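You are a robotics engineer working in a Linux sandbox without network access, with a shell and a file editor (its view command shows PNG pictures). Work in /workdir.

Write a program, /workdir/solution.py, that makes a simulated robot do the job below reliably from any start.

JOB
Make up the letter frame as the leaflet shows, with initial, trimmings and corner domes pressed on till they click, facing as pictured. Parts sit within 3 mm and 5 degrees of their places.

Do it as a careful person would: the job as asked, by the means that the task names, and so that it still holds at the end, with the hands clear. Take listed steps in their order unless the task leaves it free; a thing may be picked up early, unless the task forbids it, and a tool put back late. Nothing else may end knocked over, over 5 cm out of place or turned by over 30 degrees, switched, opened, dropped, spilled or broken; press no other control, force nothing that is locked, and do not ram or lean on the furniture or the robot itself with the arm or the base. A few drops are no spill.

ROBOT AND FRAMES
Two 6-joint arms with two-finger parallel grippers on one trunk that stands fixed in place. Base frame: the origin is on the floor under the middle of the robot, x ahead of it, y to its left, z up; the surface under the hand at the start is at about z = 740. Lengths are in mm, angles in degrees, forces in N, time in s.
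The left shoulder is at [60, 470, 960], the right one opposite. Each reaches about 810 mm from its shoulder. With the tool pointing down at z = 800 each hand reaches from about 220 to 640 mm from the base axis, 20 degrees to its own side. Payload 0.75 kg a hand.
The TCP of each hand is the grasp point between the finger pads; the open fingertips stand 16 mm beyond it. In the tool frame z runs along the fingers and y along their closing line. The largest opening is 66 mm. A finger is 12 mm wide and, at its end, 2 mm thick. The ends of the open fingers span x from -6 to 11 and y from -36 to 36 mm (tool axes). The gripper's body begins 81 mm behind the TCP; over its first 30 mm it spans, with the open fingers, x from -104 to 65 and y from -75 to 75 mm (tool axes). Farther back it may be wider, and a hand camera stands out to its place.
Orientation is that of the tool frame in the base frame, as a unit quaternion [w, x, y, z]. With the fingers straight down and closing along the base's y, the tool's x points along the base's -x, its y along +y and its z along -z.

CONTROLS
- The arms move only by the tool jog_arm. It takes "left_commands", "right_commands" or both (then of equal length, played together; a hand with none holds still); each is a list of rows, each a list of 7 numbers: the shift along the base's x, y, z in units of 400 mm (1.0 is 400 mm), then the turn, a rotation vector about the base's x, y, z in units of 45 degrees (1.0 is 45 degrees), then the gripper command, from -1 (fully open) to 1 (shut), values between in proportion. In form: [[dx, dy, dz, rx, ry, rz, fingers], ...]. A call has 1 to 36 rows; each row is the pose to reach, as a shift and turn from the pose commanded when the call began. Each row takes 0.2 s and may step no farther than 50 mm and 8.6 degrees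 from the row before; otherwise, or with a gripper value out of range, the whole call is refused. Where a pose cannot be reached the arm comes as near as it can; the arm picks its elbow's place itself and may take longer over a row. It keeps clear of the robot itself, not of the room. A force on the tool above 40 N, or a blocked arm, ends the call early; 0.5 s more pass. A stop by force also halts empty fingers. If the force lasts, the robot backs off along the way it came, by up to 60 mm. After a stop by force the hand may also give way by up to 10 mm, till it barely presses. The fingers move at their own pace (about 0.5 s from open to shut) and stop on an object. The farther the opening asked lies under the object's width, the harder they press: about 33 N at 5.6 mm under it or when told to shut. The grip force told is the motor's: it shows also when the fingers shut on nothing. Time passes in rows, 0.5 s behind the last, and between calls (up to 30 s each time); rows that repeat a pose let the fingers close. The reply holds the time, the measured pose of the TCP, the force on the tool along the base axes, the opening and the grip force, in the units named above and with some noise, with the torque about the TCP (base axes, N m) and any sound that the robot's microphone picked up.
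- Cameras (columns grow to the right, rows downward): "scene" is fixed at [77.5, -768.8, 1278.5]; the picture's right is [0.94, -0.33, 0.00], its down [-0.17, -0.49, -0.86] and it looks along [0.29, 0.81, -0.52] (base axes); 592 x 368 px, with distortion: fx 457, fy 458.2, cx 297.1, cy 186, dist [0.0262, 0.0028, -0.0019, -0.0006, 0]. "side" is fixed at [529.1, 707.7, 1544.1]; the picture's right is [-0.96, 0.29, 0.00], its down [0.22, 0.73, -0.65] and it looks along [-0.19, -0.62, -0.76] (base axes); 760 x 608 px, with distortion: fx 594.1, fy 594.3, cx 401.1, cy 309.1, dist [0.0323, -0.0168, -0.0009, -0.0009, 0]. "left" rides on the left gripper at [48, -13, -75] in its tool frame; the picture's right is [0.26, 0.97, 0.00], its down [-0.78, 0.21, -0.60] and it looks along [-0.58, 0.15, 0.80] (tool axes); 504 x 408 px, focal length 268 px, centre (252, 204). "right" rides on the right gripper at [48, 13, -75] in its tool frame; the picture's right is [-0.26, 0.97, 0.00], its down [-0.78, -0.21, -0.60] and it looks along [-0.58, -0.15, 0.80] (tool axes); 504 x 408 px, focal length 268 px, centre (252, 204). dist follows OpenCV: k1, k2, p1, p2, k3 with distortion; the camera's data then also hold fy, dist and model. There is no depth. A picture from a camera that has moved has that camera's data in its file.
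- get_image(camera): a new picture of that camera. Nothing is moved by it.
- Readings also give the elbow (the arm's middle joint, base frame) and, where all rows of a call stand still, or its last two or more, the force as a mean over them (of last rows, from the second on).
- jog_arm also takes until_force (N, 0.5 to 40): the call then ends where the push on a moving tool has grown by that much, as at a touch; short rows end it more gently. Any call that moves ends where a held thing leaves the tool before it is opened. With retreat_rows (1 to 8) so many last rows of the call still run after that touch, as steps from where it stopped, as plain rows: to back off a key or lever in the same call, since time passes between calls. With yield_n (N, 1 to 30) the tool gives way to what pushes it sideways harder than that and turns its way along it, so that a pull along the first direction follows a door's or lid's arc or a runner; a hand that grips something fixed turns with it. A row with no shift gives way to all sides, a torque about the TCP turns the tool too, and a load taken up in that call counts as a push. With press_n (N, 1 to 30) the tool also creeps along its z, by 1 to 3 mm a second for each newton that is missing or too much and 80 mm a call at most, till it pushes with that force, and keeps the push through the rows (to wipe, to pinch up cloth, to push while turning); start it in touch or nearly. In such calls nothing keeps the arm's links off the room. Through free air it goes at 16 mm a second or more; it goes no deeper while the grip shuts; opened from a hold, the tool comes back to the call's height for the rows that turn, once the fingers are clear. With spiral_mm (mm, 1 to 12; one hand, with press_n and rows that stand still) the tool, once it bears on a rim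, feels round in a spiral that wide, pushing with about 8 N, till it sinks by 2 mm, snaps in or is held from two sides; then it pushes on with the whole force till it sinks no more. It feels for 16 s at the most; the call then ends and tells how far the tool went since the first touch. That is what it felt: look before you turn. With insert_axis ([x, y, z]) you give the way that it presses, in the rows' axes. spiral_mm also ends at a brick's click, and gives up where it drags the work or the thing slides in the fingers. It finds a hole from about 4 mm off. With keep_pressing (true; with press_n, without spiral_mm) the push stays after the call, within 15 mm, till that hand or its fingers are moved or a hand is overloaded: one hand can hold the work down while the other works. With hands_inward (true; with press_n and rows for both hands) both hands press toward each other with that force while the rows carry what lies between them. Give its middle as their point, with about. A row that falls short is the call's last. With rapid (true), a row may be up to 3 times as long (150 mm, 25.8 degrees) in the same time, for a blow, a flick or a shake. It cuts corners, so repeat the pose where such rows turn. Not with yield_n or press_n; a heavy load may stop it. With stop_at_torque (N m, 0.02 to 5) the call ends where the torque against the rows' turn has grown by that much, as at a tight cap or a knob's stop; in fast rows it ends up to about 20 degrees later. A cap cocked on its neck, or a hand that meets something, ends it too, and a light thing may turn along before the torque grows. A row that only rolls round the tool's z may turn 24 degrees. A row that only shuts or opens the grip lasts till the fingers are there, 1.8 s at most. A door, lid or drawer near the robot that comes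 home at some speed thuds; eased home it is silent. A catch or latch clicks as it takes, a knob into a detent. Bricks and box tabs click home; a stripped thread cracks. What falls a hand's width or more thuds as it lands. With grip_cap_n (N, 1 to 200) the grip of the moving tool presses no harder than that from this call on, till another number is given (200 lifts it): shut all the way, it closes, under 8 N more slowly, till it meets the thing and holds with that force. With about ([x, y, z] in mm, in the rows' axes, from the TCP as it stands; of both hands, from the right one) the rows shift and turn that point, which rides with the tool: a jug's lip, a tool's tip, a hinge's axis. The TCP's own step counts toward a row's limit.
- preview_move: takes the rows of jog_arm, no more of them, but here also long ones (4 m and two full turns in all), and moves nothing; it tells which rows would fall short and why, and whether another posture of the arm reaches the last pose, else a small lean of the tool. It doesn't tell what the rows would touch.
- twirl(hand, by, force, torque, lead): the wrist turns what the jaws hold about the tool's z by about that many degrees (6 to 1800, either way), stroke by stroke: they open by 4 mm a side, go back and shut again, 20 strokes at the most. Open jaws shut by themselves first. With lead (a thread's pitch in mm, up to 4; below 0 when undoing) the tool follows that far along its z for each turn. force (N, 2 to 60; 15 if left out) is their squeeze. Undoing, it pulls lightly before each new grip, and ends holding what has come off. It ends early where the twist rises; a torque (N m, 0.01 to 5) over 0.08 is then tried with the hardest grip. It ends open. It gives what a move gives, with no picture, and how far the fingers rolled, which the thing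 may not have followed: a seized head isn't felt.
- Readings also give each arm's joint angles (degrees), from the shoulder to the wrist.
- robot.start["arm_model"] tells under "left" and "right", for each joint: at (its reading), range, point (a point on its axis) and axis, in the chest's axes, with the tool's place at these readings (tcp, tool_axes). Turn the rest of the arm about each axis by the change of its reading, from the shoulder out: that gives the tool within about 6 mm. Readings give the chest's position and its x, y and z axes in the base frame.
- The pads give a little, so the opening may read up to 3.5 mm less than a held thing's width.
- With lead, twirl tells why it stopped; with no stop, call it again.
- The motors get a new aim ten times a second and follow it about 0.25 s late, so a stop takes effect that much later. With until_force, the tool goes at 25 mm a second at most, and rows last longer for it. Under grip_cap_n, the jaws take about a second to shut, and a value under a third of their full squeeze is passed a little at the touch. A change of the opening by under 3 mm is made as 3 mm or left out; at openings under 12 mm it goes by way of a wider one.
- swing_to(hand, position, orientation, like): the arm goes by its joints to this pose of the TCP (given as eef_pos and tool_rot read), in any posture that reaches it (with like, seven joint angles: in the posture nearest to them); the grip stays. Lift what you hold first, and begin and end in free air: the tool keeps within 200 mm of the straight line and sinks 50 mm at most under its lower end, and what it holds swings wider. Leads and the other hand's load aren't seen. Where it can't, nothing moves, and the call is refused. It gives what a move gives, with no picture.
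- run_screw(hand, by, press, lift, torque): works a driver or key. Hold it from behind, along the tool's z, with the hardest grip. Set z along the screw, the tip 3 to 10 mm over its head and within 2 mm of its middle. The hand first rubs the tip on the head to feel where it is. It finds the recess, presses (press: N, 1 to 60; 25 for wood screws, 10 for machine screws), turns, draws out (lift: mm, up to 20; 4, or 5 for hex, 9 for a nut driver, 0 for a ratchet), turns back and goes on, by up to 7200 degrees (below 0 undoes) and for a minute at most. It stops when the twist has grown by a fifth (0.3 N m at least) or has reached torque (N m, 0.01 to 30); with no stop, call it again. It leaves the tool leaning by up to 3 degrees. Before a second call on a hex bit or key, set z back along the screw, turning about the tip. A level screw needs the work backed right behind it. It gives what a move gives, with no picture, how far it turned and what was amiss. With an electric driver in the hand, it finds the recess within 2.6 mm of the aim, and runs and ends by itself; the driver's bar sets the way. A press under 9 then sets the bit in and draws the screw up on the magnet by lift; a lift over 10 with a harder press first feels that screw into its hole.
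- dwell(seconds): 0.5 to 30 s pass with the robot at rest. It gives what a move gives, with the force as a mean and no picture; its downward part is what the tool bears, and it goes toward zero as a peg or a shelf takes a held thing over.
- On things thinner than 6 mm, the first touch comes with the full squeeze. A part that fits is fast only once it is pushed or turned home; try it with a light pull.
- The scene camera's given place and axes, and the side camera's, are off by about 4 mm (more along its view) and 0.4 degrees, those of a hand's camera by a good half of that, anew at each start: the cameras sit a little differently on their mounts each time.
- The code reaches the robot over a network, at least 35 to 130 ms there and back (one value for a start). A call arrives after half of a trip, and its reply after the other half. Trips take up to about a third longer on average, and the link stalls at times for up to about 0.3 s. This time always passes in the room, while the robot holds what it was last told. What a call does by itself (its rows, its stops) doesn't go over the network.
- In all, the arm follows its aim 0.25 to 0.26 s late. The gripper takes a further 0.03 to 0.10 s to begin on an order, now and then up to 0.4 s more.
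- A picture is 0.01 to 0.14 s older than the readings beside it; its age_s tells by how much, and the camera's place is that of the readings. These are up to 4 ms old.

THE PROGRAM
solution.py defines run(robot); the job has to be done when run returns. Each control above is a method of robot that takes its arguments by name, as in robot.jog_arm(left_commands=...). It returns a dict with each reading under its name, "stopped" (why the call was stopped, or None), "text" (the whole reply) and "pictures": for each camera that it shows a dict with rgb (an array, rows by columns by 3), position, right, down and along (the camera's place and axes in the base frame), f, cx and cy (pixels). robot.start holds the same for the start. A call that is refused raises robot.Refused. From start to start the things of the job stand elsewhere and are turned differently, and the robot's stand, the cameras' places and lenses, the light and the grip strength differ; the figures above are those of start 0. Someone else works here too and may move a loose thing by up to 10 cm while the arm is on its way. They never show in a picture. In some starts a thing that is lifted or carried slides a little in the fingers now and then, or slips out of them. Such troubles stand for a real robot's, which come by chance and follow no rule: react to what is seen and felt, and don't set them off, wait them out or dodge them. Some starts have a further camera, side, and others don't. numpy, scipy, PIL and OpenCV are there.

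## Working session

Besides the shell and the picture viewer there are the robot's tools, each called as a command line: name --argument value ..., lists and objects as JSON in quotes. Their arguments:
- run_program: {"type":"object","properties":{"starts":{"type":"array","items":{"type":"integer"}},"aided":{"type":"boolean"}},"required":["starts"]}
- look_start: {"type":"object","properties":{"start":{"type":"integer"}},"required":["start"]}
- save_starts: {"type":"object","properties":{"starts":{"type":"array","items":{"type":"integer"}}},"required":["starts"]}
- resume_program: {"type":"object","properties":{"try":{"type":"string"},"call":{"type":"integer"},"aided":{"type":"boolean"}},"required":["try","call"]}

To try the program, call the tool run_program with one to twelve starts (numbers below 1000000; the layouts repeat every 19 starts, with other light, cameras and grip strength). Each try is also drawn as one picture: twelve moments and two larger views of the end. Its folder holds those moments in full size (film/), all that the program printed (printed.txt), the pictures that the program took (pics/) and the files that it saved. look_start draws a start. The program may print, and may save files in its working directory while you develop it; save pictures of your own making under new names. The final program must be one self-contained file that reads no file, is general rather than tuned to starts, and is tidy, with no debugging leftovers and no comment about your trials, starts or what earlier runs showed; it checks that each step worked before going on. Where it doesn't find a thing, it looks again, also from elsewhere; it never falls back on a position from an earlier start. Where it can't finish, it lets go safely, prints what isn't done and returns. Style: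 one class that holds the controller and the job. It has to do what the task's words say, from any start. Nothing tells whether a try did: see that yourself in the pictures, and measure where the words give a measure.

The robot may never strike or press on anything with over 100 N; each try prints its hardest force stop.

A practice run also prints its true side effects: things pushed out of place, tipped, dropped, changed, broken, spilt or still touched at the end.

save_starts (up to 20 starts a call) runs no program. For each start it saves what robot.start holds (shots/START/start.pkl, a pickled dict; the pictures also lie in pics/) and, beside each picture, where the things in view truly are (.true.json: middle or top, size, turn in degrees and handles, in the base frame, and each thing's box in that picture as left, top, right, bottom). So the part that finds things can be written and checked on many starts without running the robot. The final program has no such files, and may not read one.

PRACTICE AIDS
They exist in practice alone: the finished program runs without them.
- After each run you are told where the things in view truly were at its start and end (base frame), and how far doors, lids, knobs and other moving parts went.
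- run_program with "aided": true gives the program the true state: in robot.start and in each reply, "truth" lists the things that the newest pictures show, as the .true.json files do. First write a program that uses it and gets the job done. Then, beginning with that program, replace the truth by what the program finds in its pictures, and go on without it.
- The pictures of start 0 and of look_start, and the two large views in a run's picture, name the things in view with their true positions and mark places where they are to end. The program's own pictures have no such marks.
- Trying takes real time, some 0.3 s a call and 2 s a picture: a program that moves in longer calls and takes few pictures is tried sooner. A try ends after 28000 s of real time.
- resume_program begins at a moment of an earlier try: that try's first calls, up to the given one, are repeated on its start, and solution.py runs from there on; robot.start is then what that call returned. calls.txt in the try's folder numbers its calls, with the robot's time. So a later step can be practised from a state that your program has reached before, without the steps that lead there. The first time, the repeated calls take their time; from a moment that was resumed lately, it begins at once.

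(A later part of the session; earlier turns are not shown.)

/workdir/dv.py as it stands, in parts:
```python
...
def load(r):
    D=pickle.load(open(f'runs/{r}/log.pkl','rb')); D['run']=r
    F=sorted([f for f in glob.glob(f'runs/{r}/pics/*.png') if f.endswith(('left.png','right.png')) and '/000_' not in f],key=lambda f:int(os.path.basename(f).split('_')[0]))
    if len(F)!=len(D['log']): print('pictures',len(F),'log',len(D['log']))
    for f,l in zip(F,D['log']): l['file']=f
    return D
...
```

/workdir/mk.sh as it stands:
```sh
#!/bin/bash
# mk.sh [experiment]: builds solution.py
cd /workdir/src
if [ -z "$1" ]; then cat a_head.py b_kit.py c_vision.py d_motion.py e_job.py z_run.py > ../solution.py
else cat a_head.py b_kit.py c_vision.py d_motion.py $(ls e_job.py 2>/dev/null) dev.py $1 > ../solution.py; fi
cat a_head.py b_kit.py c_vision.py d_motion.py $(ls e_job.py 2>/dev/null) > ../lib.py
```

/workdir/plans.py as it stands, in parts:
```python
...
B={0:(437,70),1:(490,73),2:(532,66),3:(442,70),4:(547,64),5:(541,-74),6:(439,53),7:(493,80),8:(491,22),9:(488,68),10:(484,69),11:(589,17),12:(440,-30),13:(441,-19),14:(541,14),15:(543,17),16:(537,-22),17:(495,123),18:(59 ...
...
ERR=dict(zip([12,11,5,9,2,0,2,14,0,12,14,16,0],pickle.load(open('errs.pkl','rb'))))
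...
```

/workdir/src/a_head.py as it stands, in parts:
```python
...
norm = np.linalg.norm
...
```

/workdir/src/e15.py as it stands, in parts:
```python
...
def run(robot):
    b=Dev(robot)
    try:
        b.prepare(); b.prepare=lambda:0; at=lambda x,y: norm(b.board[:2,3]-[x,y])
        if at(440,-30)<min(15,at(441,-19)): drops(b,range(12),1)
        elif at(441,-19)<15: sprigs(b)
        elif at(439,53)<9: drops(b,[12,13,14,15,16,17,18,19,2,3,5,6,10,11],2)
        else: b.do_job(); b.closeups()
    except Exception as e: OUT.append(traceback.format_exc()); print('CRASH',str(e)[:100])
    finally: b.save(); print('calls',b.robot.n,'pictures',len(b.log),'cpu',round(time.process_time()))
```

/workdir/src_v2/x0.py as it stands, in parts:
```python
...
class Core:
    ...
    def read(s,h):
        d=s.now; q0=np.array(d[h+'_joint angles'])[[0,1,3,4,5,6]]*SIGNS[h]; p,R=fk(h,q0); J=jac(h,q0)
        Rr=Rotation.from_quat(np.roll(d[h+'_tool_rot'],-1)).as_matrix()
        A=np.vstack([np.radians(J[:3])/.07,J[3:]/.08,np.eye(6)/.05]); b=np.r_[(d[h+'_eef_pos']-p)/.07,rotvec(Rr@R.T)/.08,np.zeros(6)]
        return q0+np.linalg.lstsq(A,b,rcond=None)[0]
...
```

```bash
cd /workdir && sed -n 301,600p src/e_job.py; cat src/z_run.py src/e12.py
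```

```text
        return self.bear_down(hand, point, [(3.5, np.inf)], pose[2, 3] - 6) + TOUCH_GIVE - pose[2, 3]

    def check_hold(self, view):
        """Follows the held part's sliding in the fingers; tells whether its pose is still well known."""
        held, kind, tool = self.held, self.held.part.kind, self.tool(self.held.hand)
        frame, first = pinch_frame(tool), tool @ held.first_pose
        pose, score = follow(view, held.edges, first, [.3, .05, 1.5, .1, 3, 4 if kind.period else .01], frame)
        _, tipped, turned = frame[:3, :3].T @ rotation_between(first, pose)
        self.trace('hover', score, (inverse(frame) @ (pose - first))[[0, 2], 3], tipped, turned, self.now[f'{held.hand}_gripper_width'])
        if not self.still_holding():
            raise InterruptedError(f'the {kind.name} slipped out of the fingers')
        if score > .3:
            held.pose = inverse(tool) @ pose
        return score > .3 and abs(tipped) < 10 and abs(turned) < 3 and norm((pose - first)[:3, 3]) < 4

    def still_holding(self):
        return self.held is not None and self.now[f'{self.held.hand}_gripper_width'] > .5 * self.held.width

    def let_go(self, hand, opening):
        self.held = None
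        self.play(hand, [self.aim[hand]] * 4, opening)
        self.rise(hand, 35, 7)

    def put_down(self, pose):
        hand, part = self.held.hand, self.held.part
        self.travel(hand, shift(z=30) @ pose @ inverse(self.held.pose))
        sure = self.check_hold(self.look(hand))
        rise = self.set_lightly(pose)
        self.trace('down', rise)
        part.pose, part.suspect = pose, part.askew or not sure or abs(rise) > 3.5
        part.regrips, part.askew = part.regrips + (not part.askew), False
        self.let_go(hand, self.held.width + 10)

    def set_aside(self):
        """Puts the held part down wherever that is easiest."""
        held, relief = self.held, self.relief(self.held.part)
        grips = Record(poses=inverse(held.pose)[None], widths=np.array([held.width]))
        self.put_down(min(self.resting_places(held.part, relief),
                          key=lambda rest: self.grip_costs(held.hand, grips, rest, relief, 10)[0]))

    def recover(self):
        """After a stop: frees the hand, and notes where a part that slipped out has fallen."""
        hand, held = self.active, self.held
        self.note(self.robot.dwell(seconds=1))
        if self.still_holding():
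            self.rise(hand, 20)
            return self.set_aside()
        if held:
            x, y = (self.tool(hand) @ held.pose)[:2, 3]
            held.part.pose = flat(x, y, self.level_at(x, y), yaw_of(self.tool(hand) @ held.pose))
            held.part.suspect = True
        self.let_go(hand, self.now[f'{hand}_gripper_width'] + 10)

    # ------------------------------------------------------------ fitting a part

    def feel_goal(self, goal, raised):
        """Sharpens the held part's place by setting it on the peg beside its hole, and by the sight of a pin."""
        hand, kind = self.held.hand, self.held.part.kind
        view = self.look(hand)
        self.check_hold(view)
        rise = self.set_lightly(goal @ raised @ shift(*5 * self.held.pose[1, :3]))
        self.rise(hand, 10 - min(rise, 0), 4)
        felt = shift(z=rise if abs(rise) < 4 else 0) @ goal
        if kind.shape is not DOME:
            self.trace('felt', rise)
            return felt
        seen, score = best_fit([view], PIN_IN_HOLE, NEARBY @ felt, [3, 3, .01, .01, .01, .01], None, (3, 2, 1.3, .9, .7))
        self.trace('felt', rise, score, (inverse(pinch_frame(self.tool(hand))) @ (seen - felt))[:2, 3])
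        return seen if score > .6 else felt

    def set_on_pegs(self, ending):
        """Lowers the held part on to its pegs, feeling round if it misses; tells whether it is on."""
        held, goal = self.held, self.board @ ending.place
        hand, kind = held.hand, held.part.kind
        raised = shift(z=kind.peg) @ ending.lean
        self.travel(hand, shift(z=28) @ goal @ raised @ inverse(held.pose))
        if ending.early or kind.shape is DOME:
            goal = self.feel_goal(goal, raised)
        over, way = goal @ raised, 0
        top, home = over[2, 3], kind.clicks and not ending.early
        floor = top - kind.peg + (-1.5 if home else ending.height)
        entered = top - 2 if ending.early else top - 3 if home or ending.toll else floor + 2.5
        forces = [(4, np.inf), (8, np.inf), (11, np.inf)]
        forces += [(force, entered) for force in range(14, int(.8 * kind.squeeze) + 1, 3) if home]
        for along, across in SEARCH:
            if not self.check_hold(self.look(hand)):
                break
            tool, point = over @ inverse(held.pose), held.pose[:3, 3]
            self.lower_onto(hand, shift(*pinch_frame(tool)[:3, :3] @ [way * along, across, -.5]) @ tool, point)
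            self.trace('at', (inverse(pinch_frame(tool)) @ np.r_[spot_of(self.tool(hand), point) - over[:3, 3], 0])[:3])
            height = self.bear_down(hand, point, forces, floor)
            self.trace('set', way * along, across, height - goal[2, 3], self.clicks)
            if height < entered:
                return True
            way = way or (-1 if height > top - .5 else 1)
            self.rise(hand, top + 9 - height, 4)
        return False

    def press(self, part, crown, force, offset=(0, 0)):
        """Presses on a spot of a part with the shut fingertips, ever harder till it clicks."""
        heading, tilt = np.array(list(product(ALL_ROUND, range(0, 66, 5)))).T
        tips = finger_points(0, 1)
        contact = np.where(tilt[:, None] > 3, tips[0], tips[2])
        grips = Record(poses=turn(2, heading) @ turn(1, 180 - tilt) @ shift(*-contact.T), widths=0 * tilt,
                       costs=(tilt / 25) ** 2)
        costs = self.costs_at(grips, shift(*spot_of(part.pose, crown)), self.relief(part), 0)
        move = self.best_move(grips, costs + [[2 * (hand != self.active)] for hand in HANDS])
        hand, point = move.hand, inverse(move.grip)[:3, 3]
        self.travel(hand, shift(*spot_of(part.pose, crown) + [0, 0, 30]) @ move.grip, 20)
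        pose, score = locate(self.look(hand), part.kind, part.pose, 2)
        spot = spot_of(pose if score > .55 and norm((pose - part.pose)[:2, 3]) < 3.5 else part.pose, crown)
        tool = shift(*spot) @ move.grip
        self.set_fingers(hand, 0, grip_cap_n=200)
        self.lower_onto(hand, shift(*pinch_frame(tool)[:3, :3] @ [*offset, 1]) @ tool, point)
        height = self.bear_down(hand, point, [(push, np.inf) for push in range(6, force + 1, 5)],
                                self.board[2, 3] + crown[2] - 3)
        self.trace('pressed', hand, move.cost, score, (pose - part.pose)[:2, 3], offset, height - spot[2], self.clicks)
        self.rise(hand, 35)
        self.play(hand, [self.aim[hand]] * 3, 30)

    def straighten(self, part, twist):
        """Turns a part on its peg, as far toward a twist as one grip allows."""
        relief, grips = self.relief(part), self.grips_for(part)
        twist = np.clip(twist, -45, 45)
        move = self.best_move(grips, sum(self.costs_at(grips, part.pose @ turn(2, yaw), relief, 8) for yaw in (0, twist)))
        self.trace('straighten', move.hand, move.cost, twist)
        if move.cost < 100:
            self.travel(move.hand, shift(z=33) @ part.pose @ move.grip, move.width + 8)
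            pose, _ = locate(self.look(move.hand), part.kind, part.pose, 2)
            self.lower_onto(move.hand, shift(z=1) @ pose @ move.grip, PINCH)
            self.set_fingers(move.hand, 0, grip_cap_n=part.kind.squeeze)
            self.glide(move.hand, shift(z=1) @ pose @ turn(2, twist) @ move.grip, 2)
            self.let_go(move.hand, move.width + 6)

    def facing_error(self, part, goal):
        """How far a part on its peg is turned from its place; None if it isn't seen there."""
        kind, views = part.kind, []
        pose, score = locate(self.look(self.active), kind, part.pose, 2)
        while score < .6 or norm((pose - goal)[:2, 3]) > 3.5:
            self.trace('unsure', score, (inverse(goal) @ pose)[:3, 3], wrapped(yaw_of(pose) - yaw_of(goal)))
            if len(views) == 2:
                return None
            views.append(self.close_view(kind, goal, views))
            pose, score = measure(views[-1], kind, part.pose)
        self.trace('placed', score, (inverse(goal) @ pose)[:3, 3], wrapped(yaw_of(pose) - yaw_of(goal)))
        return wrapped(yaw_of(pose) - yaw_of(goal)) if kind.period else 0

    def secure(self, part, goal, clicks):
        """Presses a part on its peg till it has clicked, and turns it as pictured; tells whether it is so."""
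        kind, offsets = part.kind, list(SEARCH[:5])
        for _ in range(10):
            error = self.facing_error(part, goal)
            if error is None:
                return self.clicks > clicks
            part.pose = goal @ flat(0, 0, 1.5 * (self.clicks == clicks), error)
            if abs(error) > 3 and kind.size < 60:
                self.straighten(part, -error)
            elif self.clicks == clicks and offsets:
                self.press(part, kind.crowns[0], 36, offsets.pop(0))
            else:
                break
        if self.clicks == clicks or abs(error) > 5:
            raise RuntimeError(f'the {kind.name} is on its peg but would not ' + ('turn' if self.clicks > clicks else 'click'))
        return True

    def bed_in(self, part, goal):
        """Sees that the card or a moulding lies flat on its pegs, tapping it down if not; tells whether it does."""
        kind = part.kind
        crowns = np.array(kind.crowns, float)
        span = crowns[0] - crowns[1]
        for taps in range(4):
            views = [self.close_view(kind, goal)]
            views.append(self.close_view(kind, goal, views))
            starts = [goal @ screw(np.r_[0, 0, lift, np.cross(span, [0, 0, 1]) / norm(span) * slope])
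                      for lift, slope in ((0, 0), (kind.peg, 0), (kind.peg / 2, 5), (kind.peg / 2, -5))]
            part.pose, score = best_fit(views, kind.shape, starts, [2, 2, 3, 3, 3, 2])
            gaps = moved(inverse(goal) @ part.pose, crowns) - crowns
            self.trace('bedded', score, gaps, slope_of(part.pose))
            if score < .5 or abs(gaps[:, :2]).max() > 4:
                break
            if gaps[:, 2].max() < 4:
                return True
            if taps < 3:
                self.press(part, crowns[gaps[:, 2].argmax()], 11)
        return False

    def advance(self, part, place, clicks):
        """Brings a part one move nearer to its place; gives its pose there once it sits right."""
        kind = part.kind
        if not self.inspect(part):
            self.survey(kind)
            return None
        if part.pose[2, 3] == RISER_TOP:
            self.riser = part.pose
        goal = self.board @ place
        if kind.clicks and not part.askew and norm((part.pose - goal)[:2, 3]) < 3.5:
            return goal if self.secure(part, goal, clicks) else None
        move = self.plan(part, place)
        self.trace('plan', move.hand, move.cost, 'tilt', 180 - slope_of(move.grip), 'rest', (move.rest[:3, 3], yaw_of(move.rest))
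                   if move.rest is not None else ('lean', slope_of(move.ending.lean), move.ending.early))
        if move.cost > 100:
            raise RuntimeError(f'no grip brings the {kind.name} to its place')
        if not self.pick_up(part, move):
            part.suspect = True
            part.bad_grips.append(move.grip)
            if len(part.bad_grips) % 2 == 0:
                self.survey(kind)
        elif move.rest is not None:
            self.put_down(move.rest)
        elif self.set_on_pegs(move.ending):
            goal = self.board @ move.ending.place
            part.pose, part.suspect = goal, True
            self.let_go(move.hand, self.held.width + 6)
            if self.secure(part, goal, clicks) if kind.clicks else self.bed_in(part, goal):
                return goal
        else:
            part.bad_grips.append(move.grip)
            self.set_aside()
        return None

    def fit_part(self, name, place):
        """Does one step of the leaflet, trying again where something goes wrong."""
        clicks, stopped = self.clicks, False
        for _ in range(self.TRIES):
            try:
                if stopped:
                    self.recover()
                    stopped = False
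                loose = [part for part in self.parts if part.kind.name == name and not part.done]
                if all(part.pose is None for part in loose):
                    self.survey(KINDS[name])
                    continue
                part = min((part for part in loose if part.pose is not None),
                           key=lambda part: norm((part.pose - self.board @ place)[:2, 3]))
                goal = self.advance(part, place, clicks)
                if goal is not None:
                    part.pose, part.done = goal, True
                    return
            except (InterruptedError, self.robot.Refused) as stop:
                print(stop)
                self.trace('STOP', stop)
                stopped = True
        raise RuntimeError(f'the {name} would not go on')

    def trace(self, *values):
        pass

    def withdraw(self):
        """Puts down what is still held and takes the hand clear."""
        for _ in range(3):
            try:
                if self.held:
                    self.recover()
                if self.active:
                    self.park(self.active)
                return
            except (InterruptedError, self.robot.Refused) as stop:
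                print(stop)

    def do_job(self):
        try:
            self.prepare()
            while not self.survey() and self.surveys < 3:
                print('Not all parts were seen; looking again.')
            for name, *place in STEPS:
                self.fit_part(name, flat(*place))
        except (RuntimeError, InterruptedError, self.robot.Refused) as trouble:
            print('Stopped:', trouble)
        self.withdraw()
        missing = [part.kind.name for part in self.parts if not part.done]
        print('Not done: ' + ', '.join(missing) if missing else 'The frame is made up.')


def run(robot):
    FrameMaker(robot).do_job()
def run(robot):
    b=Dev(robot)
    try: b.do_job()
    except Exception: traceback.print_exc()
    finally: b.save(); print('calls',b.robot.n,'pictures',len(b.log),'cpu',round(time.process_time()))
```

```bash
cd /workdir && cat tr.py && cat mock.py | head -120 && ls runs | tail -15 && cat plans.py
```

```text
import sys,re
# compact trace: one line per pick
L=open(f'runs/{sys.argv[1]}/trace.txt').read().split('\n'); lo,hi=(int(sys.argv[2]),int(sys.argv[3])) if len(sys.argv)>2 else (0,10**9); o=''; n=0
for l in L:
    m=re.match(r'\s*(>> )?(\d+) +(.*)',l)
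    if not m: continue
    n=int(m[2]); t=m[3]
    if not lo<=n<=hi: continue
    t=re.sub(r'(?<![\d])-0\.0\b','0',t); t=re.sub(r'\b0\.(\d)',r'.\1',t); t=t.replace('heard: ','*').replace(' rest None','').replace(' lean 0','').replace('.00','')
    if t.startswith('====='): o+=f'\n{n} '+t[4:]
    elif t.startswith('inspect'): o+=f'\n  {n} '+re.sub(r'inspect [a-z ]+','I ',t)
    elif t.startswith('survey'): o+=f'\n  {n} '+t[:12]
    elif t.startswith('push'):
        if '-v' in sys.argv or len(t.split())>8: o+=' | '+t[5:].replace(' side','')
    elif t.startswith(('hover','placed','FAILED')): o+=f'\n      {n} '+t
    else: o+=' | '+t
print(o)
# exercises the control flow with stubbed vision and a rigid fake arm
import sys,random,plans
src=open('solution.py').read(); exec(src)
rng=np.random.default_rng(int(sys.argv[2])); P=float(sys.argv[3])
def flaky(pose): return (pose@flat(0,0,0,rng.normal()*1.5), .3 if rng.random()<P else .9)
locate=lambda v,k,p,l: flaky(p); follow=lambda v,s,p,sp,f:(p,.9); traced=lambda v,s,p:s; measure=lambda v,k,p: flaky(p)
best_fit=lambda v,s,st,*a: flaky(st[0]); measure_askew=lambda v,k,p:(p@shift(z=3)@turn(0,rng.choice([0,30]) if k.size<60 else 0),.8)
mosaic=lambda *a: Record(grid=np.zeros((3,3,2)),free=np.ones((3,3),np.float32),corner=np.zeros(2),pitch=2.,tints=np.zeros((3,3,3))); best_match=lambda *a:(0,0,0,0)
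S=pickle.load(open('shots/0/start.pkl','rb'))
class R:
    start=S; Refused=KeyError
    def dwell(s,**k): return S
class M(Dev):
    def __init__(s):
        s.q={h:backward(h,shift(290,400*SIDE[h],900)@pointing(0,0)) for h in HANDS}; super().__init__(R()); s.now=dict(S); s.floor=None
        b=plans.scene(int(sys.argv[1])); s.board,s.tray,s.right_limit=b.board,b.tray,b.right_limit; s.parts=b.parts
        for p in s.parts: p.kind=KINDS[p.kind.name]
        s.open_view={h:make_view(S['pictures'][h],np.eye(4),CAMERA_MOUNT[h],66) for h in HANDS}
    def readings(s,h): return s.q[h]
    def note(s,r): pass
    def prepare(s): pass
    def survey(s,k=None): s.surveys+=1; return True
    def look(s,h): return Record(pose=s.tool(h)@CAMERA_MOUNT[h])
    def swing(s,h,j): s.q[h]=j
    def travel(s,h,pose,opening=None):
        super().travel(h,pose,opening); s.q[h]=s.joints_for(h,pose)
        if s.held and rng.random()<P/2: s.now[h+'_gripper_width']=rng.choice([0,s.held.width]); raise InterruptedError('x')
    def glide(s,h,pose,*a,**k): super().glide(h,pose,*a,**k); s.q[h]=s.joints_for(h,pose)
    def grip(s,part,move,pose): s.w=move.width; return super().grip(part,move,pose)
    def set_fingers(s,h,o,**k): s.now[h+'_gripper_width']=getattr(s,'w',0)
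    def bear_down(s,h,point,forces,floor):
        z=spot_of(s.tool(h),point)[2]; s.pp=point
        if len(forces)>3 and rng.random()<.6: s.clicks+=1
        return z if len(forces)<2 or rng.random()<P else floor
FrameMaker.play=lambda s,h,path,opening=None,**k: (np.minimum(path,JOINT_CEILING),s.aim.__setitem__(h,path[-1]))
m=M()
if len(sys.argv)>4: (sprigs(m) if sys.argv[4]=='s' else drops(m,range(20),1))
else: m.do_job(); m.closeups()
open('mock.txt','w').write('\n'.join(OUT))
021_start33
021_start35
021_start38
022_start20
022_start22
022_start23
022_start24
022_start25
022_start26
022_start27
022_start30
022_start31
022_start32
022_start34
022_start37
from inst import *
import json
B={0:(437,70),1:(490,73),2:(532,66),3:(442,70),4:(547,64),5:(541,-74),6:(439,53),7:(493,80),8:(491,22),9:(488,68),10:(484,69),11:(589,17),12:(440,-30),13:(441,-19),14:(541,14),15:(543,17),16:(537,-22),17:(495,123),18:(593,76)}
NAME=dict(large='large rose',small='small rose',medium='medium rose',dome='corner dome',sprig='leaf sprig',fly='butterfly',white='white bead',blue='blue bead',yellow='yellow bead')
ERR=dict(zip([12,11,5,9,2,0,2,14,0,12,14,16,0],pickle.load(open('errs.pkl','rb'))))
def scene(n):
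    T={}
    for f in glob.glob(f'shots/{n}/pics/*.true.json'):
        j=json.load(open(f)); j=j if isinstance(j,list) else j.get('things') or list(j.values())[0]
        for t in j: T[(t['name'],*t['centre'])]=t
    M=[t for t in T.values() if t['name']=='corner dome']; c=np.mean([t['centre'] for t in M],0); tray=flat(c[0],c[1],744,M[0]['yaw'])@inverse(flat(332.5,-254,744,-97))
    b=FrameMaker.__new__(FrameMaker); b.board=flat(*B[n],748,-90); b.riser=None; b.active=None; b.parts=[]; b.errors=ERR.get(n,{h:np.zeros(30) for h in HANDS})
    def add(name,pose): b.parts.append(Record(kind=KINDS[name],pose=pose,done=False,regrips=0,suspect=False,askew=False,bad_grips=[]))
    for k,(x,y,a) in REF.items(): add(NAME[k.rstrip('0123')],tray@flat(x,y,744,dict(white=300,blue=30,yellow=40).get(k,a)-97))
    for t in T.values():
        nm={'mount card':'card','dotted initial':'initial'}.get(t['name'],t['name'])
        if nm in('card','initial','long moulding','short moulding'): add(nm,flat(*t['centre'][:2],t['foot_top_z'][0],t['yaw']))
    b.tray=tray@flat(377,-259.5,744,-97); b.right_limit=moved(b.tray,TRAY_RIM.solids[0])[:,1].min()-10
    return b
if __name__=='__main__':
  for n in map(int,sys.argv[1:]) if sys.argv[1:] else range(19):
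    b=scene(n); o=f'{n:2d} '; t=time.time()
    for name,*pl in STEPS:
        place=flat(*pl); L=[p for p in b.parts if p.kind.name==name and not p.done]
        if not L: o+=' ?'+name; continue
        part=min(L,key=lambda p:norm((p.pose-b.board@place)[:2,3])); o+=' '+''.join(w[0] for w in name.split())+':'
        if name=='card': b.riser=part.pose
        for i in range(3):
            m=b.plan(part,place); tl=180-slope_of(m.grip); o+=f"{m.hand[0].upper()}{'-' if m.grip[2,0]>1e-3 else ''}{tl:.0f}"+('>' if m.rest is not None else (f'l{slope_of(m.ending.lean):.0f}' if slope_of(m.ending.lean)>1 else '')+'e'*m.ending.early)
            if m.rest is None or m.cost>100: o+=f'({m.cost:.0f})' if m.cost>7 else ''; break
            part.pose=m.rest; part.regrips+=1
        part.done=True; part.pose=b.board@place
    print(o,f'{time.time()-t:.0f}s',flush=True)
```

```bash
cd /workdir && python3 - <<'E'
import pickle,glob
for d in sorted(glob.glob('runs/022_*')):
    try:
        L=pickle.load(open(d+'/log.pkl','rb'))
    except Exception as e: print(d,e); continue
    st=L['start']
    n=int(d.split('start')[1])
    print(d,n%19,[(x['name'],x['centre']) for x in st or [] if 'card' in x['name']], L['board'][:2,3].round())
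E
```

```text
runs/022_start20 1 [('mount card', [317.0, 170.0, 752.0])] [494.  67.]
runs/022_start22 3 [('mount card', [253.0, 106.0, 752.0])] [430.  72.]
runs/022_start23 4 [('mount card', [358.0, 123.0, 752.0])] [534.  63.]
runs/022_start24 5 [('mount card', [360.0, 10.0, 752.0])] [541. -74.]
runs/022_start25 6 [('mount card', [240.0, 144.0, 752.0])] [440.  69.]
runs/022_start26 7 [('mount card', [312.0, 135.0, 752.0])] [489.  69.]
runs/022_start27 8 [('mount card', [335.0, 121.0, 752.0])] [488.  18.]
runs/022_start30 11 [('mount card', [430.0, 58.0, 752.0])] [590.  17.]
runs/022_start31 12 [('mount card', [267.0, 70.0, 752.0])] [440. -30.]
runs/022_start32 13 [('mount card', [291.0, -28.0, 752.0])] [442. -26.]
runs/022_start34 15 [('mount card', [351.0, 89.0, 752.0])] [535.  24.]
runs/022_start37 18 [('mount card', [428.0, 123.0, 752.0])] [586.  72.]
```

```bash
cd /workdir && python3 - <<'E'
s=open('src/e15.py').read()
s=s.replace("at=lambda x,y: norm(b.board[:2,3]-[x,y])","card=[t['centre'] for t in robot.start.get('truth') or [] if t['name']=='mount card']; at=lambda x,y: bool(card) and norm(np.array(card[0][:2])-[x,y])<8")
s=s.replace("if at(440,-30)<min(15,at(441,-19)):","if at(267,70):").replace("elif at(441,-19)<15:","elif at(291,-28):").replace("elif at(439,53)<9:","elif at(240,144):")
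open('src/e15.py','w').write(s)
s=open('plans.py').read()
s=s.replace("def scene(n):","""import glob
for d in sorted(glob.glob('runs/02[2-9]_*')):
    try: L=pickle.load(open(d+'/log.pkl','rb'))
    except Exception: continue
    k=int(d.split('start')[1])%19; B[k]=tuple(L['board'][:2,3]); ERR[k]=L['errors']
def scene(n):""")
open('plans.py','w').write(s)
E
./mk.sh e15.py; tail -9 src/e15.py; (python3 plans.py 18 11 5 1 3 & python3 plans.py 4 7 8 13 15; wait)
```

```text
    b=Dev(robot)
    try:
        b.prepare(); b.prepare=lambda:0; card=[t['centre'] for t in robot.start.get('truth') or [] if t['name']=='mount card']; at=lambda x,y: bool(card) and norm(np.array(card[0][:2])-[x,y])<8
        if at(267,70): drops(b,range(12),1)
        elif at(291,-28): sprigs(b)
        elif at(240,144): drops(b,[12,13,14,15,16,17,18,19,2,3,5,6,10,11],2)
        else: b.do_job(); b.closeups()
    except Exception as e: OUT.append(traceback.format_exc()); print('CRASH',str(e)[:100])
    finally: b.save(); print('calls',b.robot.n,'pictures',len(b.log),'cpu',round(time.process_time()))
 4  c:L25 i:L25 yb:R40 wb:R35 bb:R30 lr:R40 sr:R35 mr:R20 sr:R0>L10 lr:R0>L0 b:R0>L25 ls:R15>L25 lm:L40l4(10) lm:L-5 sm:L5 sm:L15>R35 cd:R0>L20 cd:R35 cd:R0>L0 cd:R-5 8s
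 7  c:L10 i:L15 yb:R35 wb:R30 bb:R25 lr:R35 sr:R25 mr:R15 sr:R0>L0 lr:R45 b:R0>L10 ls:R15>L15 lm:L-15 lm:L0 sm:L0 sm:L0>R25 cd:L45 cd:R30 cd:R0>L0 cd:R5 7s
18  c:L0>L30 i:L35 yb:R0>L15 wb:R0>L20 bb:R40 lr:R0>L50(13) sr:R0>L35 mr:R0>R35 sr:R0>L20 lr:R5>L10 b:R-5>L30 ls:R25>L40 lm:L35l16e(29) lm:L-5 sm:L-10 sm:L0>R35 cd:R0>L30 cd:R55(26) cd:R5>L5 cd:R20 16s
 8  c:L-15 i:R0>L25 yb:R25 wb:R20 bb:R15 lr:R25 sr:R20 mr:R-10 sr:R40 lr:R30 b:R0>L20 ls:R15>L25 lm:L30 lm:L5 sm:L0 sm:L-5>R10 cd:R0>L15 cd:R20 cd:R35 cd:R-5 6s
13  c:R10 i:R15 yb:R10 wb:R0 bb:R5 lr:R5 sr:R0 mr:R5 sr:R20 lr:R15 b:R35 ls:R15 lm:L30 lm:L5 sm:L0 sm:L-5>R5 cd:R40 cd:R5 cd:R20 cd:R-5 3s
11  c:L0>L45l4(9) i:R5>L45l8e(19) yb:R40 wb:R35 bb:R30 lr:R45 sr:R35 mr:R0>R25 sr:R15>L30 lr:R0>L20 b:R25>L45(7) ls:R35>L45(8) lm:L35l24e(45) lm:L20 sm:L-15 sm:L5>R35 cd:R0>L40 cd:R45 cd:R10>L5 cd:R10 9s
 5  c:R20 i:R-25 yb:R15 wb:R10 bb:R5 lr:R15 sr:R10 mr:R5 sr:R5>R25 lr:R25 b:R35(16) ls:R15 lm:L20>R30l4(10) lm:L40 sm:L25 sm:L20>R10 cd:R0>L40 cd:R20 cd:R20 cd:R0 5s
15  c:L30 i:L35 yb:R30 wb:R25 bb:R20 lr:R35 sr:R25 mr:R10 sr:R0>L15 lr:R0>L5 b:R5>L35 ls:R20>L35 lm:L0>L35l8(12) lm:L-10 sm:L10 sm:L10>R25 cd:R0>L25 cd:R30 cd:R45 cd:R0 8s
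 1  c:L15 i:L0 yb:R35 wb:R30 bb:R20 lr:R30 sr:R30 mr:R15 sr:R5>L0 lr:R0>L0 b:R-5>L10 ls:R20>L15 lm:L25 lm:L0 sm:L0 sm:L0>R25 cd:L40 cd:R30 cd:R0>L0 cd:R0 8s
 3  c:L0 i:L25 yb:R30 wb:R20 bb:R15 lr:R20 sr:R15 mr:R-5 sr:R0>L0 lr:R35 b:R0>L0 ls:R15>L15 lm:L-5 lm:L0 sm:L0 sm:L-25 cd:L20 cd:R20 cd:R40 cd:R-5 4s
```

```bash
cd /workdir && python3 tr.py 022_start30 | cut -c1-420 | head -60
```

```text
 | left 12 rms .30 [-1.4 .0 -.6 3.4 -.6 1.3 0 -.5 .7 -1.0 .8 .0] [.5 1.6 -1.5 .0 -.3 -.2] | right 12 rms .31 [.3 .2 .7 -1.7 -.8 5.0 .0 .1 .3 .3 1.7 0] [2.3 -1.3 .6 -.3 -.2 .0] | board [589.8 16.9 747.9] -90.41
  141 survey True 
141 = card [.0 18.0] cpu 45
  145 I .85 .82 [432.1 56.5 750.0] 6.24 [.1 .5] | plan left 13.24 tilt  rest ([432.1 56.5 750.0] 179.59) | above left .89 [-.1 -.1] -.63 | rise .21 | shut 57.50 .47 [.6 .0] .22
      169 hover .47 [-.1 .1] -.11 -.04 57.50 | down .15
  187 I .61 .83 [432.5 54.2 750.0] 179.37 [.4 -2.3] | plan left 9.20 tilt 40 rest (lean 8 False) | above left .83 [0 -.5] .16 | rise 16.06
  215 I .70 .88 [432.9 53.9 750.0] 179.29 [.5 -.3] | askew .80 [432.8 53.9 750.5] .40 .20
  225 I .90 .76 [429.4 50.8 740.0] -.34 [-3.5 -3.1]
  225 I .89 .92 [433.4 53.9 750.0] 179.40 [.4 0] | truth () | plan left 10.51 tilt 55 rest (lean  False) | above left .47 [-.2 -1.2] -.01 | rise 17.32
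  274 survey True 
  277 I .68 .86 [432.9 54.1 750.0] 179.39 [.9 .1] | askew .79 [432.9 54.1 750.3] .54 -.15
  287 I .90 .82 [429.7 50.6 740.0] 179.66 [-3.2 -3.6]
  287 I .89 .92 [433.4 53.8 750.0] 179.38 [.6 -.3] | truth () | plan left 13.86 tilt 35 rest (lean 8 False) | above left .84 [-.5 -.2] .01 | rise 15.09
  315 I .70 .88 [433.6 53.0 750.0] 179.49 [.2 -.9] | askew .81 [433.7 53.1 750.1] .49 -.32
  325 I .90 .82 [430.6 49.9 740.0] 179.66 [-3.1 -3.1]
  325 I .88 .91 [434.0 53.2 750.0] 179.52 [.4 .2] | truth () | plan left 14.14 tilt 25 rest (lean 12 False) | above left .88 [-.3 -.7] .08 | rise .59 | shut 57.50 .34 [-.9 -.3] -.49
      362 hover .35 [.2 -.3] -.43 -.27 57.50 | at [.1 -.2 -.5] | -4.0/2 -5.3/4 -5.7/4 -9.4/5 -8.6/0 [1.2 -1.4] | set 0 0 4.19 0 | bedded .74 [1.0 1.6 -.7 .9 1.6 -.7] .34
390 = initial [.0 18.0] cpu 82
  394 I .68 .72 [421.4 -84.3 740.0] -45.21 [-.6 1.7] | plan right 22.48 tilt  rest ([389.3 -56.7 740.0] -105.41) | above right .65 [.0 -1.1] .32 | rise -.02 | shut 24.60 .80 [1.3 -.8] 1.72
      422 hover .86 [0 .0] .13 -.04 24.60 | down .20
  445 I .43 .69 [390.0 -57.3 740.0] -105.62 [.7 -.5] | plan left 18.43 tilt 45 rest (lean 8 True) | above left .77 [.8 1.4] -.53 | rise 1.57 | shut 27.10 .33 [-.1 .7] -2.15
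      482 hover .66 [.0 0] -.16 .17 27.10 | felt -.23
      491 hover .66 [.1 0] -.39 .27 27.10 | at [.0 -.6 -1.3] | set 0 0 7.46 0
      503 hover .63 [.1 0] -.65 .40 27.10 | at [1.0 .7 -.6] | set 1.70 0 8.48 0
      520 hover .61 [.1 -.1] -1.09 .55 27.10 | at [-2.0 -.4 -1.4] | set -1.70 0 7.51 0
      534 hover .58 [.2 -.1] -1.47 .69 26.90 | at [.7 1.5 -.7] | set .50 1.70 8.31 0
      546 hover .55 [.2 -.1] -1.44 .71 26.90 | at [.5 -2.7 .4] | set .50 -1.70 8.25 0
      557 hover .57 [.7 .0] -3.29 1.27 26.90 | at [4.2 .8 0] | set 3.40 0 8.46 0
      572 hover .47 [1.0 -.1] -3.66 .99 26.90 | at [-3.6 0 -.7] | set -3.40 0 8.38 0
      585 hover .48 [1.3 -.3] -4.40 .65 26.90 | down 1.26
  608 I .65 .73 [390.8 -27.8 740.0] -106.69 [1.3 -1.1] | plan left 21.06 tilt 55 rest (lean 8 True) | above left .81 [.9 .5] -.31 | rise 1.78 | shut  .21 [1.8 -.7] 8.31
  667 survey True 
  671 I .65 .72 [388.4 -50.2 740.0] -105.81 [.4 1.8] | askew .74 [388.3 -50.1 740.6] .80 .23
  678 I .28 .80 [388.9 -50.2 740.0] -105.86 [.5 .0]
  678 I .48 .84 [388.0 -50.3 740.0] -105.99 [-.5 -.1] | truth () | plan left 24.43 tilt 45 rest (lean 8 True) | above left .77 [1.4 .4] -.13 | rise 1.65 | shut 27.10 .60 [-1.8 -.2] -5.89
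      711 hover .71 [.1 .0] -.28 .40 27.10 | felt .91
      721 hover .71 [.2 .1] -.71 .57 27.10 | at [1.1 1.3 -.5] | set 0 0 8.52 0
      738 hover .69 [.3 .1] -1.22 .69 27.10 | at [2.9 -1.8 9.2] | -6.4/2 -4.3/2 -4.6/2 -4.6/1 -1.7/2 [1.8 -1.1] | set 1.70 0 13.73 0
      754 hover .67 [.4 .0] -1.68 .96 27.10 | at [-.8 .0 -1.5] | set -1.70 0 7.18 0
      776 hover .63 [.5 .1] -2.54 1.14 26.90 | at [.6 1.6 1.8] | -2.2/5 -2.2/4 -2.1/5 -2.3/7 -1.4/1 [1.2 -1.0] | set .50 1.70 8.53 0
      788 hover .61 [.6 .1] -2.95 1.34 26.90 | at [5.0 -5.1 17.9] | -5.3/3 -3.9/2 -3.7/0 -4.8/2 -5.1/0 1.0/2 [2.3 -2.5] | set .50 -1.70 21.87 0
      812 hover .60 [.8 .1] -3.61 1.69 26.90 | at [5.4 -3.5 16.8] | -6.7/0 -2.3/1 -8.0/-1 -6.4/-0 -10.7/-0 -10.7/1 .6/1 [2.3 -2.5] | set 3.40 0 15.17 0
      827 hover .57 [.8 .1] -4.14 1.82 26.90 | at [-2.6 -.4 -.6] | set -3.40 0 8.36 0
      839 hover .56 [1.1 -.1] -4.87 1.28 26.70 | down 2.62
  851 I .66 .72 [390.0 -52.0 740.0] -104.71 [2.0 -1.6] | plan left 26.70 tilt 35 rest (lean 12 True) | above left .73 [.9 .3] -.35 | rise 1.45 | shut 26.50 .72 [-1.1 -.1] -3.10
      879 hover .69 [.0 .0] -.18 .18 26.50 | felt .97
      894 hover .69 [.0 .0] -.45 .23 26.50 | at [.5 -.5 1.0] | -2.7/4 -2.2/6 -2.3/9 -3.3/5 -3.2/4 1.5/2 [1.9 -2.7] | set 0 0 7.96 0 | unsure .52 [-2.2 -1.0 .0] -.10 | unsure .49 [1.9 4.3 .0] -.54 | unsure .62 [3.3 3.5 .0] -.98
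  918 I .21 .39 [618.3 3.4 747.9] 178.74 [10.5 -13.3] | askew .38 [618.8 5.6 746.6] 21.50 -14.35
  925 I .22 .53 [634.2 21.2 747.9] 179.81 [15.9 17.8]
  925 I .26 .39 [618.0 -22.6 747.9] 89.68 [-.4 -26.0] | truth (([610.0 16.0 762.0] -91 9)) | plan right 342.60 tilt  rest ([389.3 -56.7 740.0] -105.41)
      925 FAILED no grip brings the initial to its place
925 = yellow bead [-30.0 -47.0] cpu 130
  930 I .43 .96 [544.1 -338.1 744.0] -48.55 [.1 -.1] | plan right 3.27 tilt 40 rest (lean  False) | above right .96 [.5 -.6] 1 | rise -.73 | shut 16.80 .55 [-.2 -.3] -1.57
      966 hover .57 [.7 .1] -4.01 9.89 16.80
      971 hover .56 [.3 -.1] -.37 7.31 16.80 | down -.35
  995 I .10 -.05 [492.1 -434.2 740.0] -90.68 [-52.0 -96.1]
  998 I .16 -.20 [488.4 -344.2 744.0] -62.04 [-3.8 90.0]
  1001 I .29 -.59 [489.6 -346.6 744.0] -63.34 [1.2 -2.4] | askew .44 [494.8 -347.8 750.3] 56.11 -.94
  1013 I .22 .88 [575.8 -338.6 744.0] -66.33 [86.3 7.9]
  1013 I .17 -.21 [573.6 -337.5 744.0] -63 [84.1 9.0] | truth () | plan right 6.71 tilt 45 rest (lean  False) | above right .93 [.7 -.3] 1 | rise -.77 | shut 16.80 .57 [3.1 -.1] -4.33
```

run_program --starts '[51,39,49,56]' --aided true

```text
start 51: the program ran to its end; ended at 1420 s after 650 calls; force stops 0; side effects: none; picture: runs/023_start51/film.png
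truly, at the start (base frame, mm): long moulding middle [347.0, 152.0, 746.0], turned -5.0 degrees; short moulding middle [392.0, 212.0, 746.0], turned 5.0 degrees; long moulding middle [398.0, 261.0, 746.0], turned -1.0 degrees; short moulding middle [333.0, 323.0, 746.0], turned -173.0 degrees; mount card middle [291.0, -28.0, 752.0], turned -8.0 degrees; dotted initial middle [297.0, -131.0, 746.0], turned 93.0 degrees; corner dome middle [302.0, -240.0, 751.0], turned -84.0 degrees; corner dome middle [319.0, -413.0, 751.0], turned -84.0 degrees; corner dome middle [368.0, -292.0, 751.0], turned -84.0 degrees; corner dome middle [433.0, -344.0, 751.0], turned -84.0 degrees; large rose middle [427.0, -286.0, 755.0], turned -84.0 degrees; large rose middle [313.0, -356.0, 755.0], turned -14.0 degrees; small rose middle [362.0, -234.0, 753.0], turned -54.0 degrees; small rose middle [498.0, -396.0, 753.0], turned 56.0 degrees; medium rose middle [379.0, -407.0, 754.0], turned -74.0 degrees; leaf sprig middle [489.0, -228.0, 753.0], turned -34.0 degrees
truly, at the end (base frame, mm): long moulding middle [347.0, 152.0, 746.0], turned -5.0 degrees; short moulding middle [392.0, 212.0, 746.0], turned 5.0 degrees; long moulding middle [398.0, 261.0, 746.0], turned -1.0 degrees; short moulding middle [333.0, 323.0, 746.0], turned -173.0 degrees; mount card middle [291.0, -28.0, 752.0], turned -8.0 degrees; dotted initial middle [297.0, -131.0, 746.0], turned 93.0 degrees; corner dome middle [304.0, -238.0, 751.0], turned -84.0 degrees; corner dome middle [322.0, -411.0, 751.0], turned -84.0 degrees; corner dome middle [369.0, -289.0, 751.0], turned -84.0 degrees; corner dome middle [435.0, -341.0, 751.0], turned -84.0 degrees; large rose middle [429.0, -283.0, 755.0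], turned -84.0 degrees; large rose middle [316.0, -353.0, 755.0], turned -14.0 degrees; small rose middle [363.0, -232.0, 753.0], turned -54.0 degrees; small rose middle [501.0, -392.0, 753.0], turned 56.0 degrees; medium rose middle [382.0, -405.0, 754.0], turned -74.0 degrees; leaf sprig middle [508.0, -232.0, 757.0], turned -29.0 degrees
calls 650 pictures 139 cpu 130

start 39: the program ran to its end; ended at 3348 s after 1949 calls; force stops 0; side effects: none; picture: runs/023_start39/film.png
truly, at the start (base frame, mm): long moulding middle [507.0, 230.0, 746.0], turned -179.0 degrees; short moulding middle [419.0, 453.0, 746.0], turned 2.0 degrees; long moulding middle [415.0, 285.0, 746.0], turned 5.0 degrees; short moulding middle [516.0, 385.0, 746.0], turned 7.0 degrees; mount card middle [317.0, 170.0, 752.0], turned -16.0 degrees; dotted initial middle [284.0, -64.0, 746.0], turned 5.0 degrees; corner dome middle [382.0, -154.0, 751.0], turned -79.0 degrees; corner dome middle [413.0, -325.0, 751.0], turned -79.0 degrees; corner dome middle [451.0, -200.0, 751.0], turned -79.0 degrees; corner dome middle [521.0, -247.0, 751.0], turned -79.0 degrees; large rose middle [510.0, -190.0, 755.0], turned -79.0 degrees; large rose middle [403.0, -268.0, 755.0], turned -9.0 degrees; small rose middle [441.0, -143.0, 753.0], turned -49.0 degrees; small rose middle [590.0, -293.0, 753.0], turned 61.0 degrees; medium rose middle [472.0, -315.0, 754.0], turned -69.0 degrees; leaf sprig middle [567.0, -126.0, 753.0], turned -29.0 degrees
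truly, at the end (base frame, mm): long moulding middle [567.0, 70.0, 754.0], turned 90.0 degrees; short moulding middle [488.0, -34.0, 754.0], turned 180.0 degrees; long moulding middle [408.0, 71.0, 754.0], turned -90.0 degrees; short moulding middle [487.0, 175.0, 754.0], turned 0.0 degrees; mount card middle [505.0, 70.0, 750.0], turned -90.0 degrees; dotted initial middle [284.0, -64.0, 746.0], turned 5.0 degrees; corner dome middle [566.0, 174.0, 767.0], turned -99.0 degrees; corner dome middle [408.0, -34.0, 767.0], turned -176.0 degrees; corner dome middle [566.0, -34.0, 767.0], turned -170.0 degrees; corner dome middle [408.0, 174.0, 767.0], turned 101.0 degrees; large rose middle [530.0, 3.0, 759.0], turned -89.0 degrees; large rose middle [444.0, 137.0, 759.0], turned -90.0 degrees; small rose middle [495.0, 20.0, 757.0], turned -90.0 degrees; small rose middle [483.0, 122.0, 757.0], turned -91.0 degrees; medium rose middle [468.0, -4.0, 758.0], turned -90.0 degrees; leaf sprig middle [437.0, 1.0, 757.0], turned -93.0 degrees
it found no way there; nothing moved
it found no way there; nothing moved
it found no way there; nothing moved
FAILED initial the initial would not go on
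Not done: initial
calls 1949 pictures 296 cpu 172

start 49: the program ran to its end; ended at 2406 s after 1415 calls; force stops 0; side effects: none; picture: runs/023_start49/film.png
truly, at the start (base frame, mm): long moulding middle [590.0, 177.0, 746.0], turned -6.0 degrees; short moulding middle [477.0, 236.0, 746.0], turned 0.0 degrees; long moulding middle [551.0, 316.0, 746.0], turned -5.0 degrees; short moulding middle [576.0, 395.0, 746.0], turned -5.0 degrees; mount card middle [430.0, 58.0, 752.0], turned 6.0 degrees; dotted initial middle [420.0, -83.0, 746.0], turned -45.0 degrees; corner dome middle [479.0, -221.0, 751.0], turned -87.0 degrees; corner dome middle [487.0, -395.0, 751.0], turned -87.0 degrees; corner dome middle [542.0, -276.0, 751.0], turned -87.0 degrees; corner dome middle [604.0, -331.0, 751.0], turned -87.0 degrees; large rose middle [602.0, -273.0, 755.0], turned -87.0 degrees; large rose middle [485.0, -337.0, 755.0], turned -17.0 degrees; small rose middle [539.0, -218.0, 753.0], turned -57.0 degrees; small rose middle [667.0, -387.0, 753.0], turned 53.0 degrees; medium rose middle [547.0, -392.0, 754.0], turned -77.0 degrees; leaf sprig middle [667.0, -219.0, 753.0], turned -37.0 degrees
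truly, at the end (base frame, mm): long moulding middle [590.0, 177.0, 746.0], turned -6.0 degrees; short moulding middle [477.0, 236.0, 746.0], turned 0.0 degrees; long moulding middle [551.0, 316.0, 746.0], turned -5.0 degrees; short moulding middle [576.0, 395.0, 746.0], turned -5.0 degrees; mount card middle [606.0, 20.0, 750.0], turned -90.0 degrees; dotted initial middle [611.0, 7.0, 758.0], turned -89.0 degrees; corner dome middle [480.0, -221.0, 751.0], turned -87.0 degrees; corner dome middle [488.0, -394.0, 751.0], turned -87.0 degrees; corner dome middle [543.0, -276.0, 751.0], turned -87.0 degrees; corner dome middle [605.0, -331.0, 751.0], turned -87.0 degrees; large rose middle [631.0, -47.0, 759.0], turned -93.0 degrees; large rose middle [545.0, 87.0, 759.0], turned -90.0 degrees; small rose middle [584.0, 72.0, 757.0], turned -90.0 degrees; small rose middle [668.0, -386.0, 753.0], turned 53.0 degrees; medium rose middle [569.0, -54.0, 758.0], turned -91.0 degrees; leaf sprig middle [676.0, -226.0, 753.0], turned -65.0 degrees
the left arm was stopped: stopped in row 1 (left hand): the held thing left the tool; the commanded pose is now the measured one
FAILED initial no grip brings the initial to its place
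FAILED small rose the small rose is on its peg but would not click
FAILED leaf sprig no grip brings the leaf sprig to its place
Stopped: no grip brings the leaf sprig to its place
Not done: initial, small rose, leaf sprig, long moulding, long moulding, short moulding, short moulding, corner dome, corner dome, corner dome, corner dome
calls 1415 pictures 208 cpu 133

start 56: the program ran to its end; ended at 4473 s after 2828 calls; force stops 0; side effects: none; picture: runs/023_start56/film.png
truly, at the start (base frame, mm): long moulding middle [490.0, 225.0, 746.0], turned 3.0 degrees; short moulding middle [458.0, 312.0, 746.0], turned -4.0 degrees; long moulding middle [472.0, 488.0, 746.0], turned 179.0 degrees; short moulding middle [534.0, 363.0, 746.0], turned 0.0 degrees; mount card middle [428.0, 122.0, 752.0], turned 6.0 degrees; dotted initial middle [431.0, 5.0, 746.0], turned 153.0 degrees; corner dome middle [412.0, -173.0, 751.0], turned -87.0 degrees; corner dome middle [422.0, -347.0, 751.0], turned -87.0 degrees; corner dome middle [475.0, -228.0, 751.0], turned -87.0 degrees; corner dome middle [539.0, -282.0, 751.0], turned -87.0 degrees; large rose middle [535.0, -224.0, 755.0], turned -87.0 degrees; large rose middle [419.0, -289.0, 755.0], turned -17.0 degrees; small rose middle [472.0, -170.0, 753.0], turned -57.0 degrees; small rose middle [602.0, -337.0, 753.0], turned 53.0 degrees; medium rose middle [482.0, -344.0, 754.0], turned -77.0 degrees; leaf sprig middle [600.0, -169.0, 753.0], turned -37.0 degrees
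truly, at the end (base frame, mm): long moulding middle [667.0, 71.0, 754.0], turned -90.0 degrees; short moulding middle [588.0, 175.0, 754.0], turned -180.0 degrees; long moulding middle [509.0, 71.0, 754.0], turned -90.0 degrees; short moulding middle [588.0, -34.0, 754.0], turned 180.0 degrees; mount card middle [607.0, 71.0, 750.0], turned -90.0 degrees; dotted initial middle [607.0, 70.0, 758.0], turned -90.0 degrees; corner dome middle [668.0, 175.0, 767.0], turned 176.0 degrees; corner dome middle [510.0, -33.0, 767.0], turned 28.0 degrees; corner dome middle [668.0, -33.0, 767.0], turned -161.0 degrees; corner dome middle [510.0, 175.0, 767.0], turned 104.0 degrees; large rose middle [632.0, 4.0, 759.0], turned -89.0 degrees; large rose middle [546.0, 138.0, 759.0], turned -90.0 degrees; small rose middle [597.0, 21.0, 757.0], turned -90.0 degrees; small rose middle [585.0, 123.0, 757.0], turned -89.0 degrees; medium rose middle [570.0, -3.0, 758.0], turned -91.0 degrees; leaf sprig middle [540.0, 2.0, 757.0], turned -83.0 degrees
the left arm was stopped: stopped in row 4 (left hand): the held thing left the tool; the commanded pose is now the measured one
FAILED leaf sprig the leaf sprig is on its peg but would not turn
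Not done: leaf sprig
calls 2828 pictures 332 cpu 151
```

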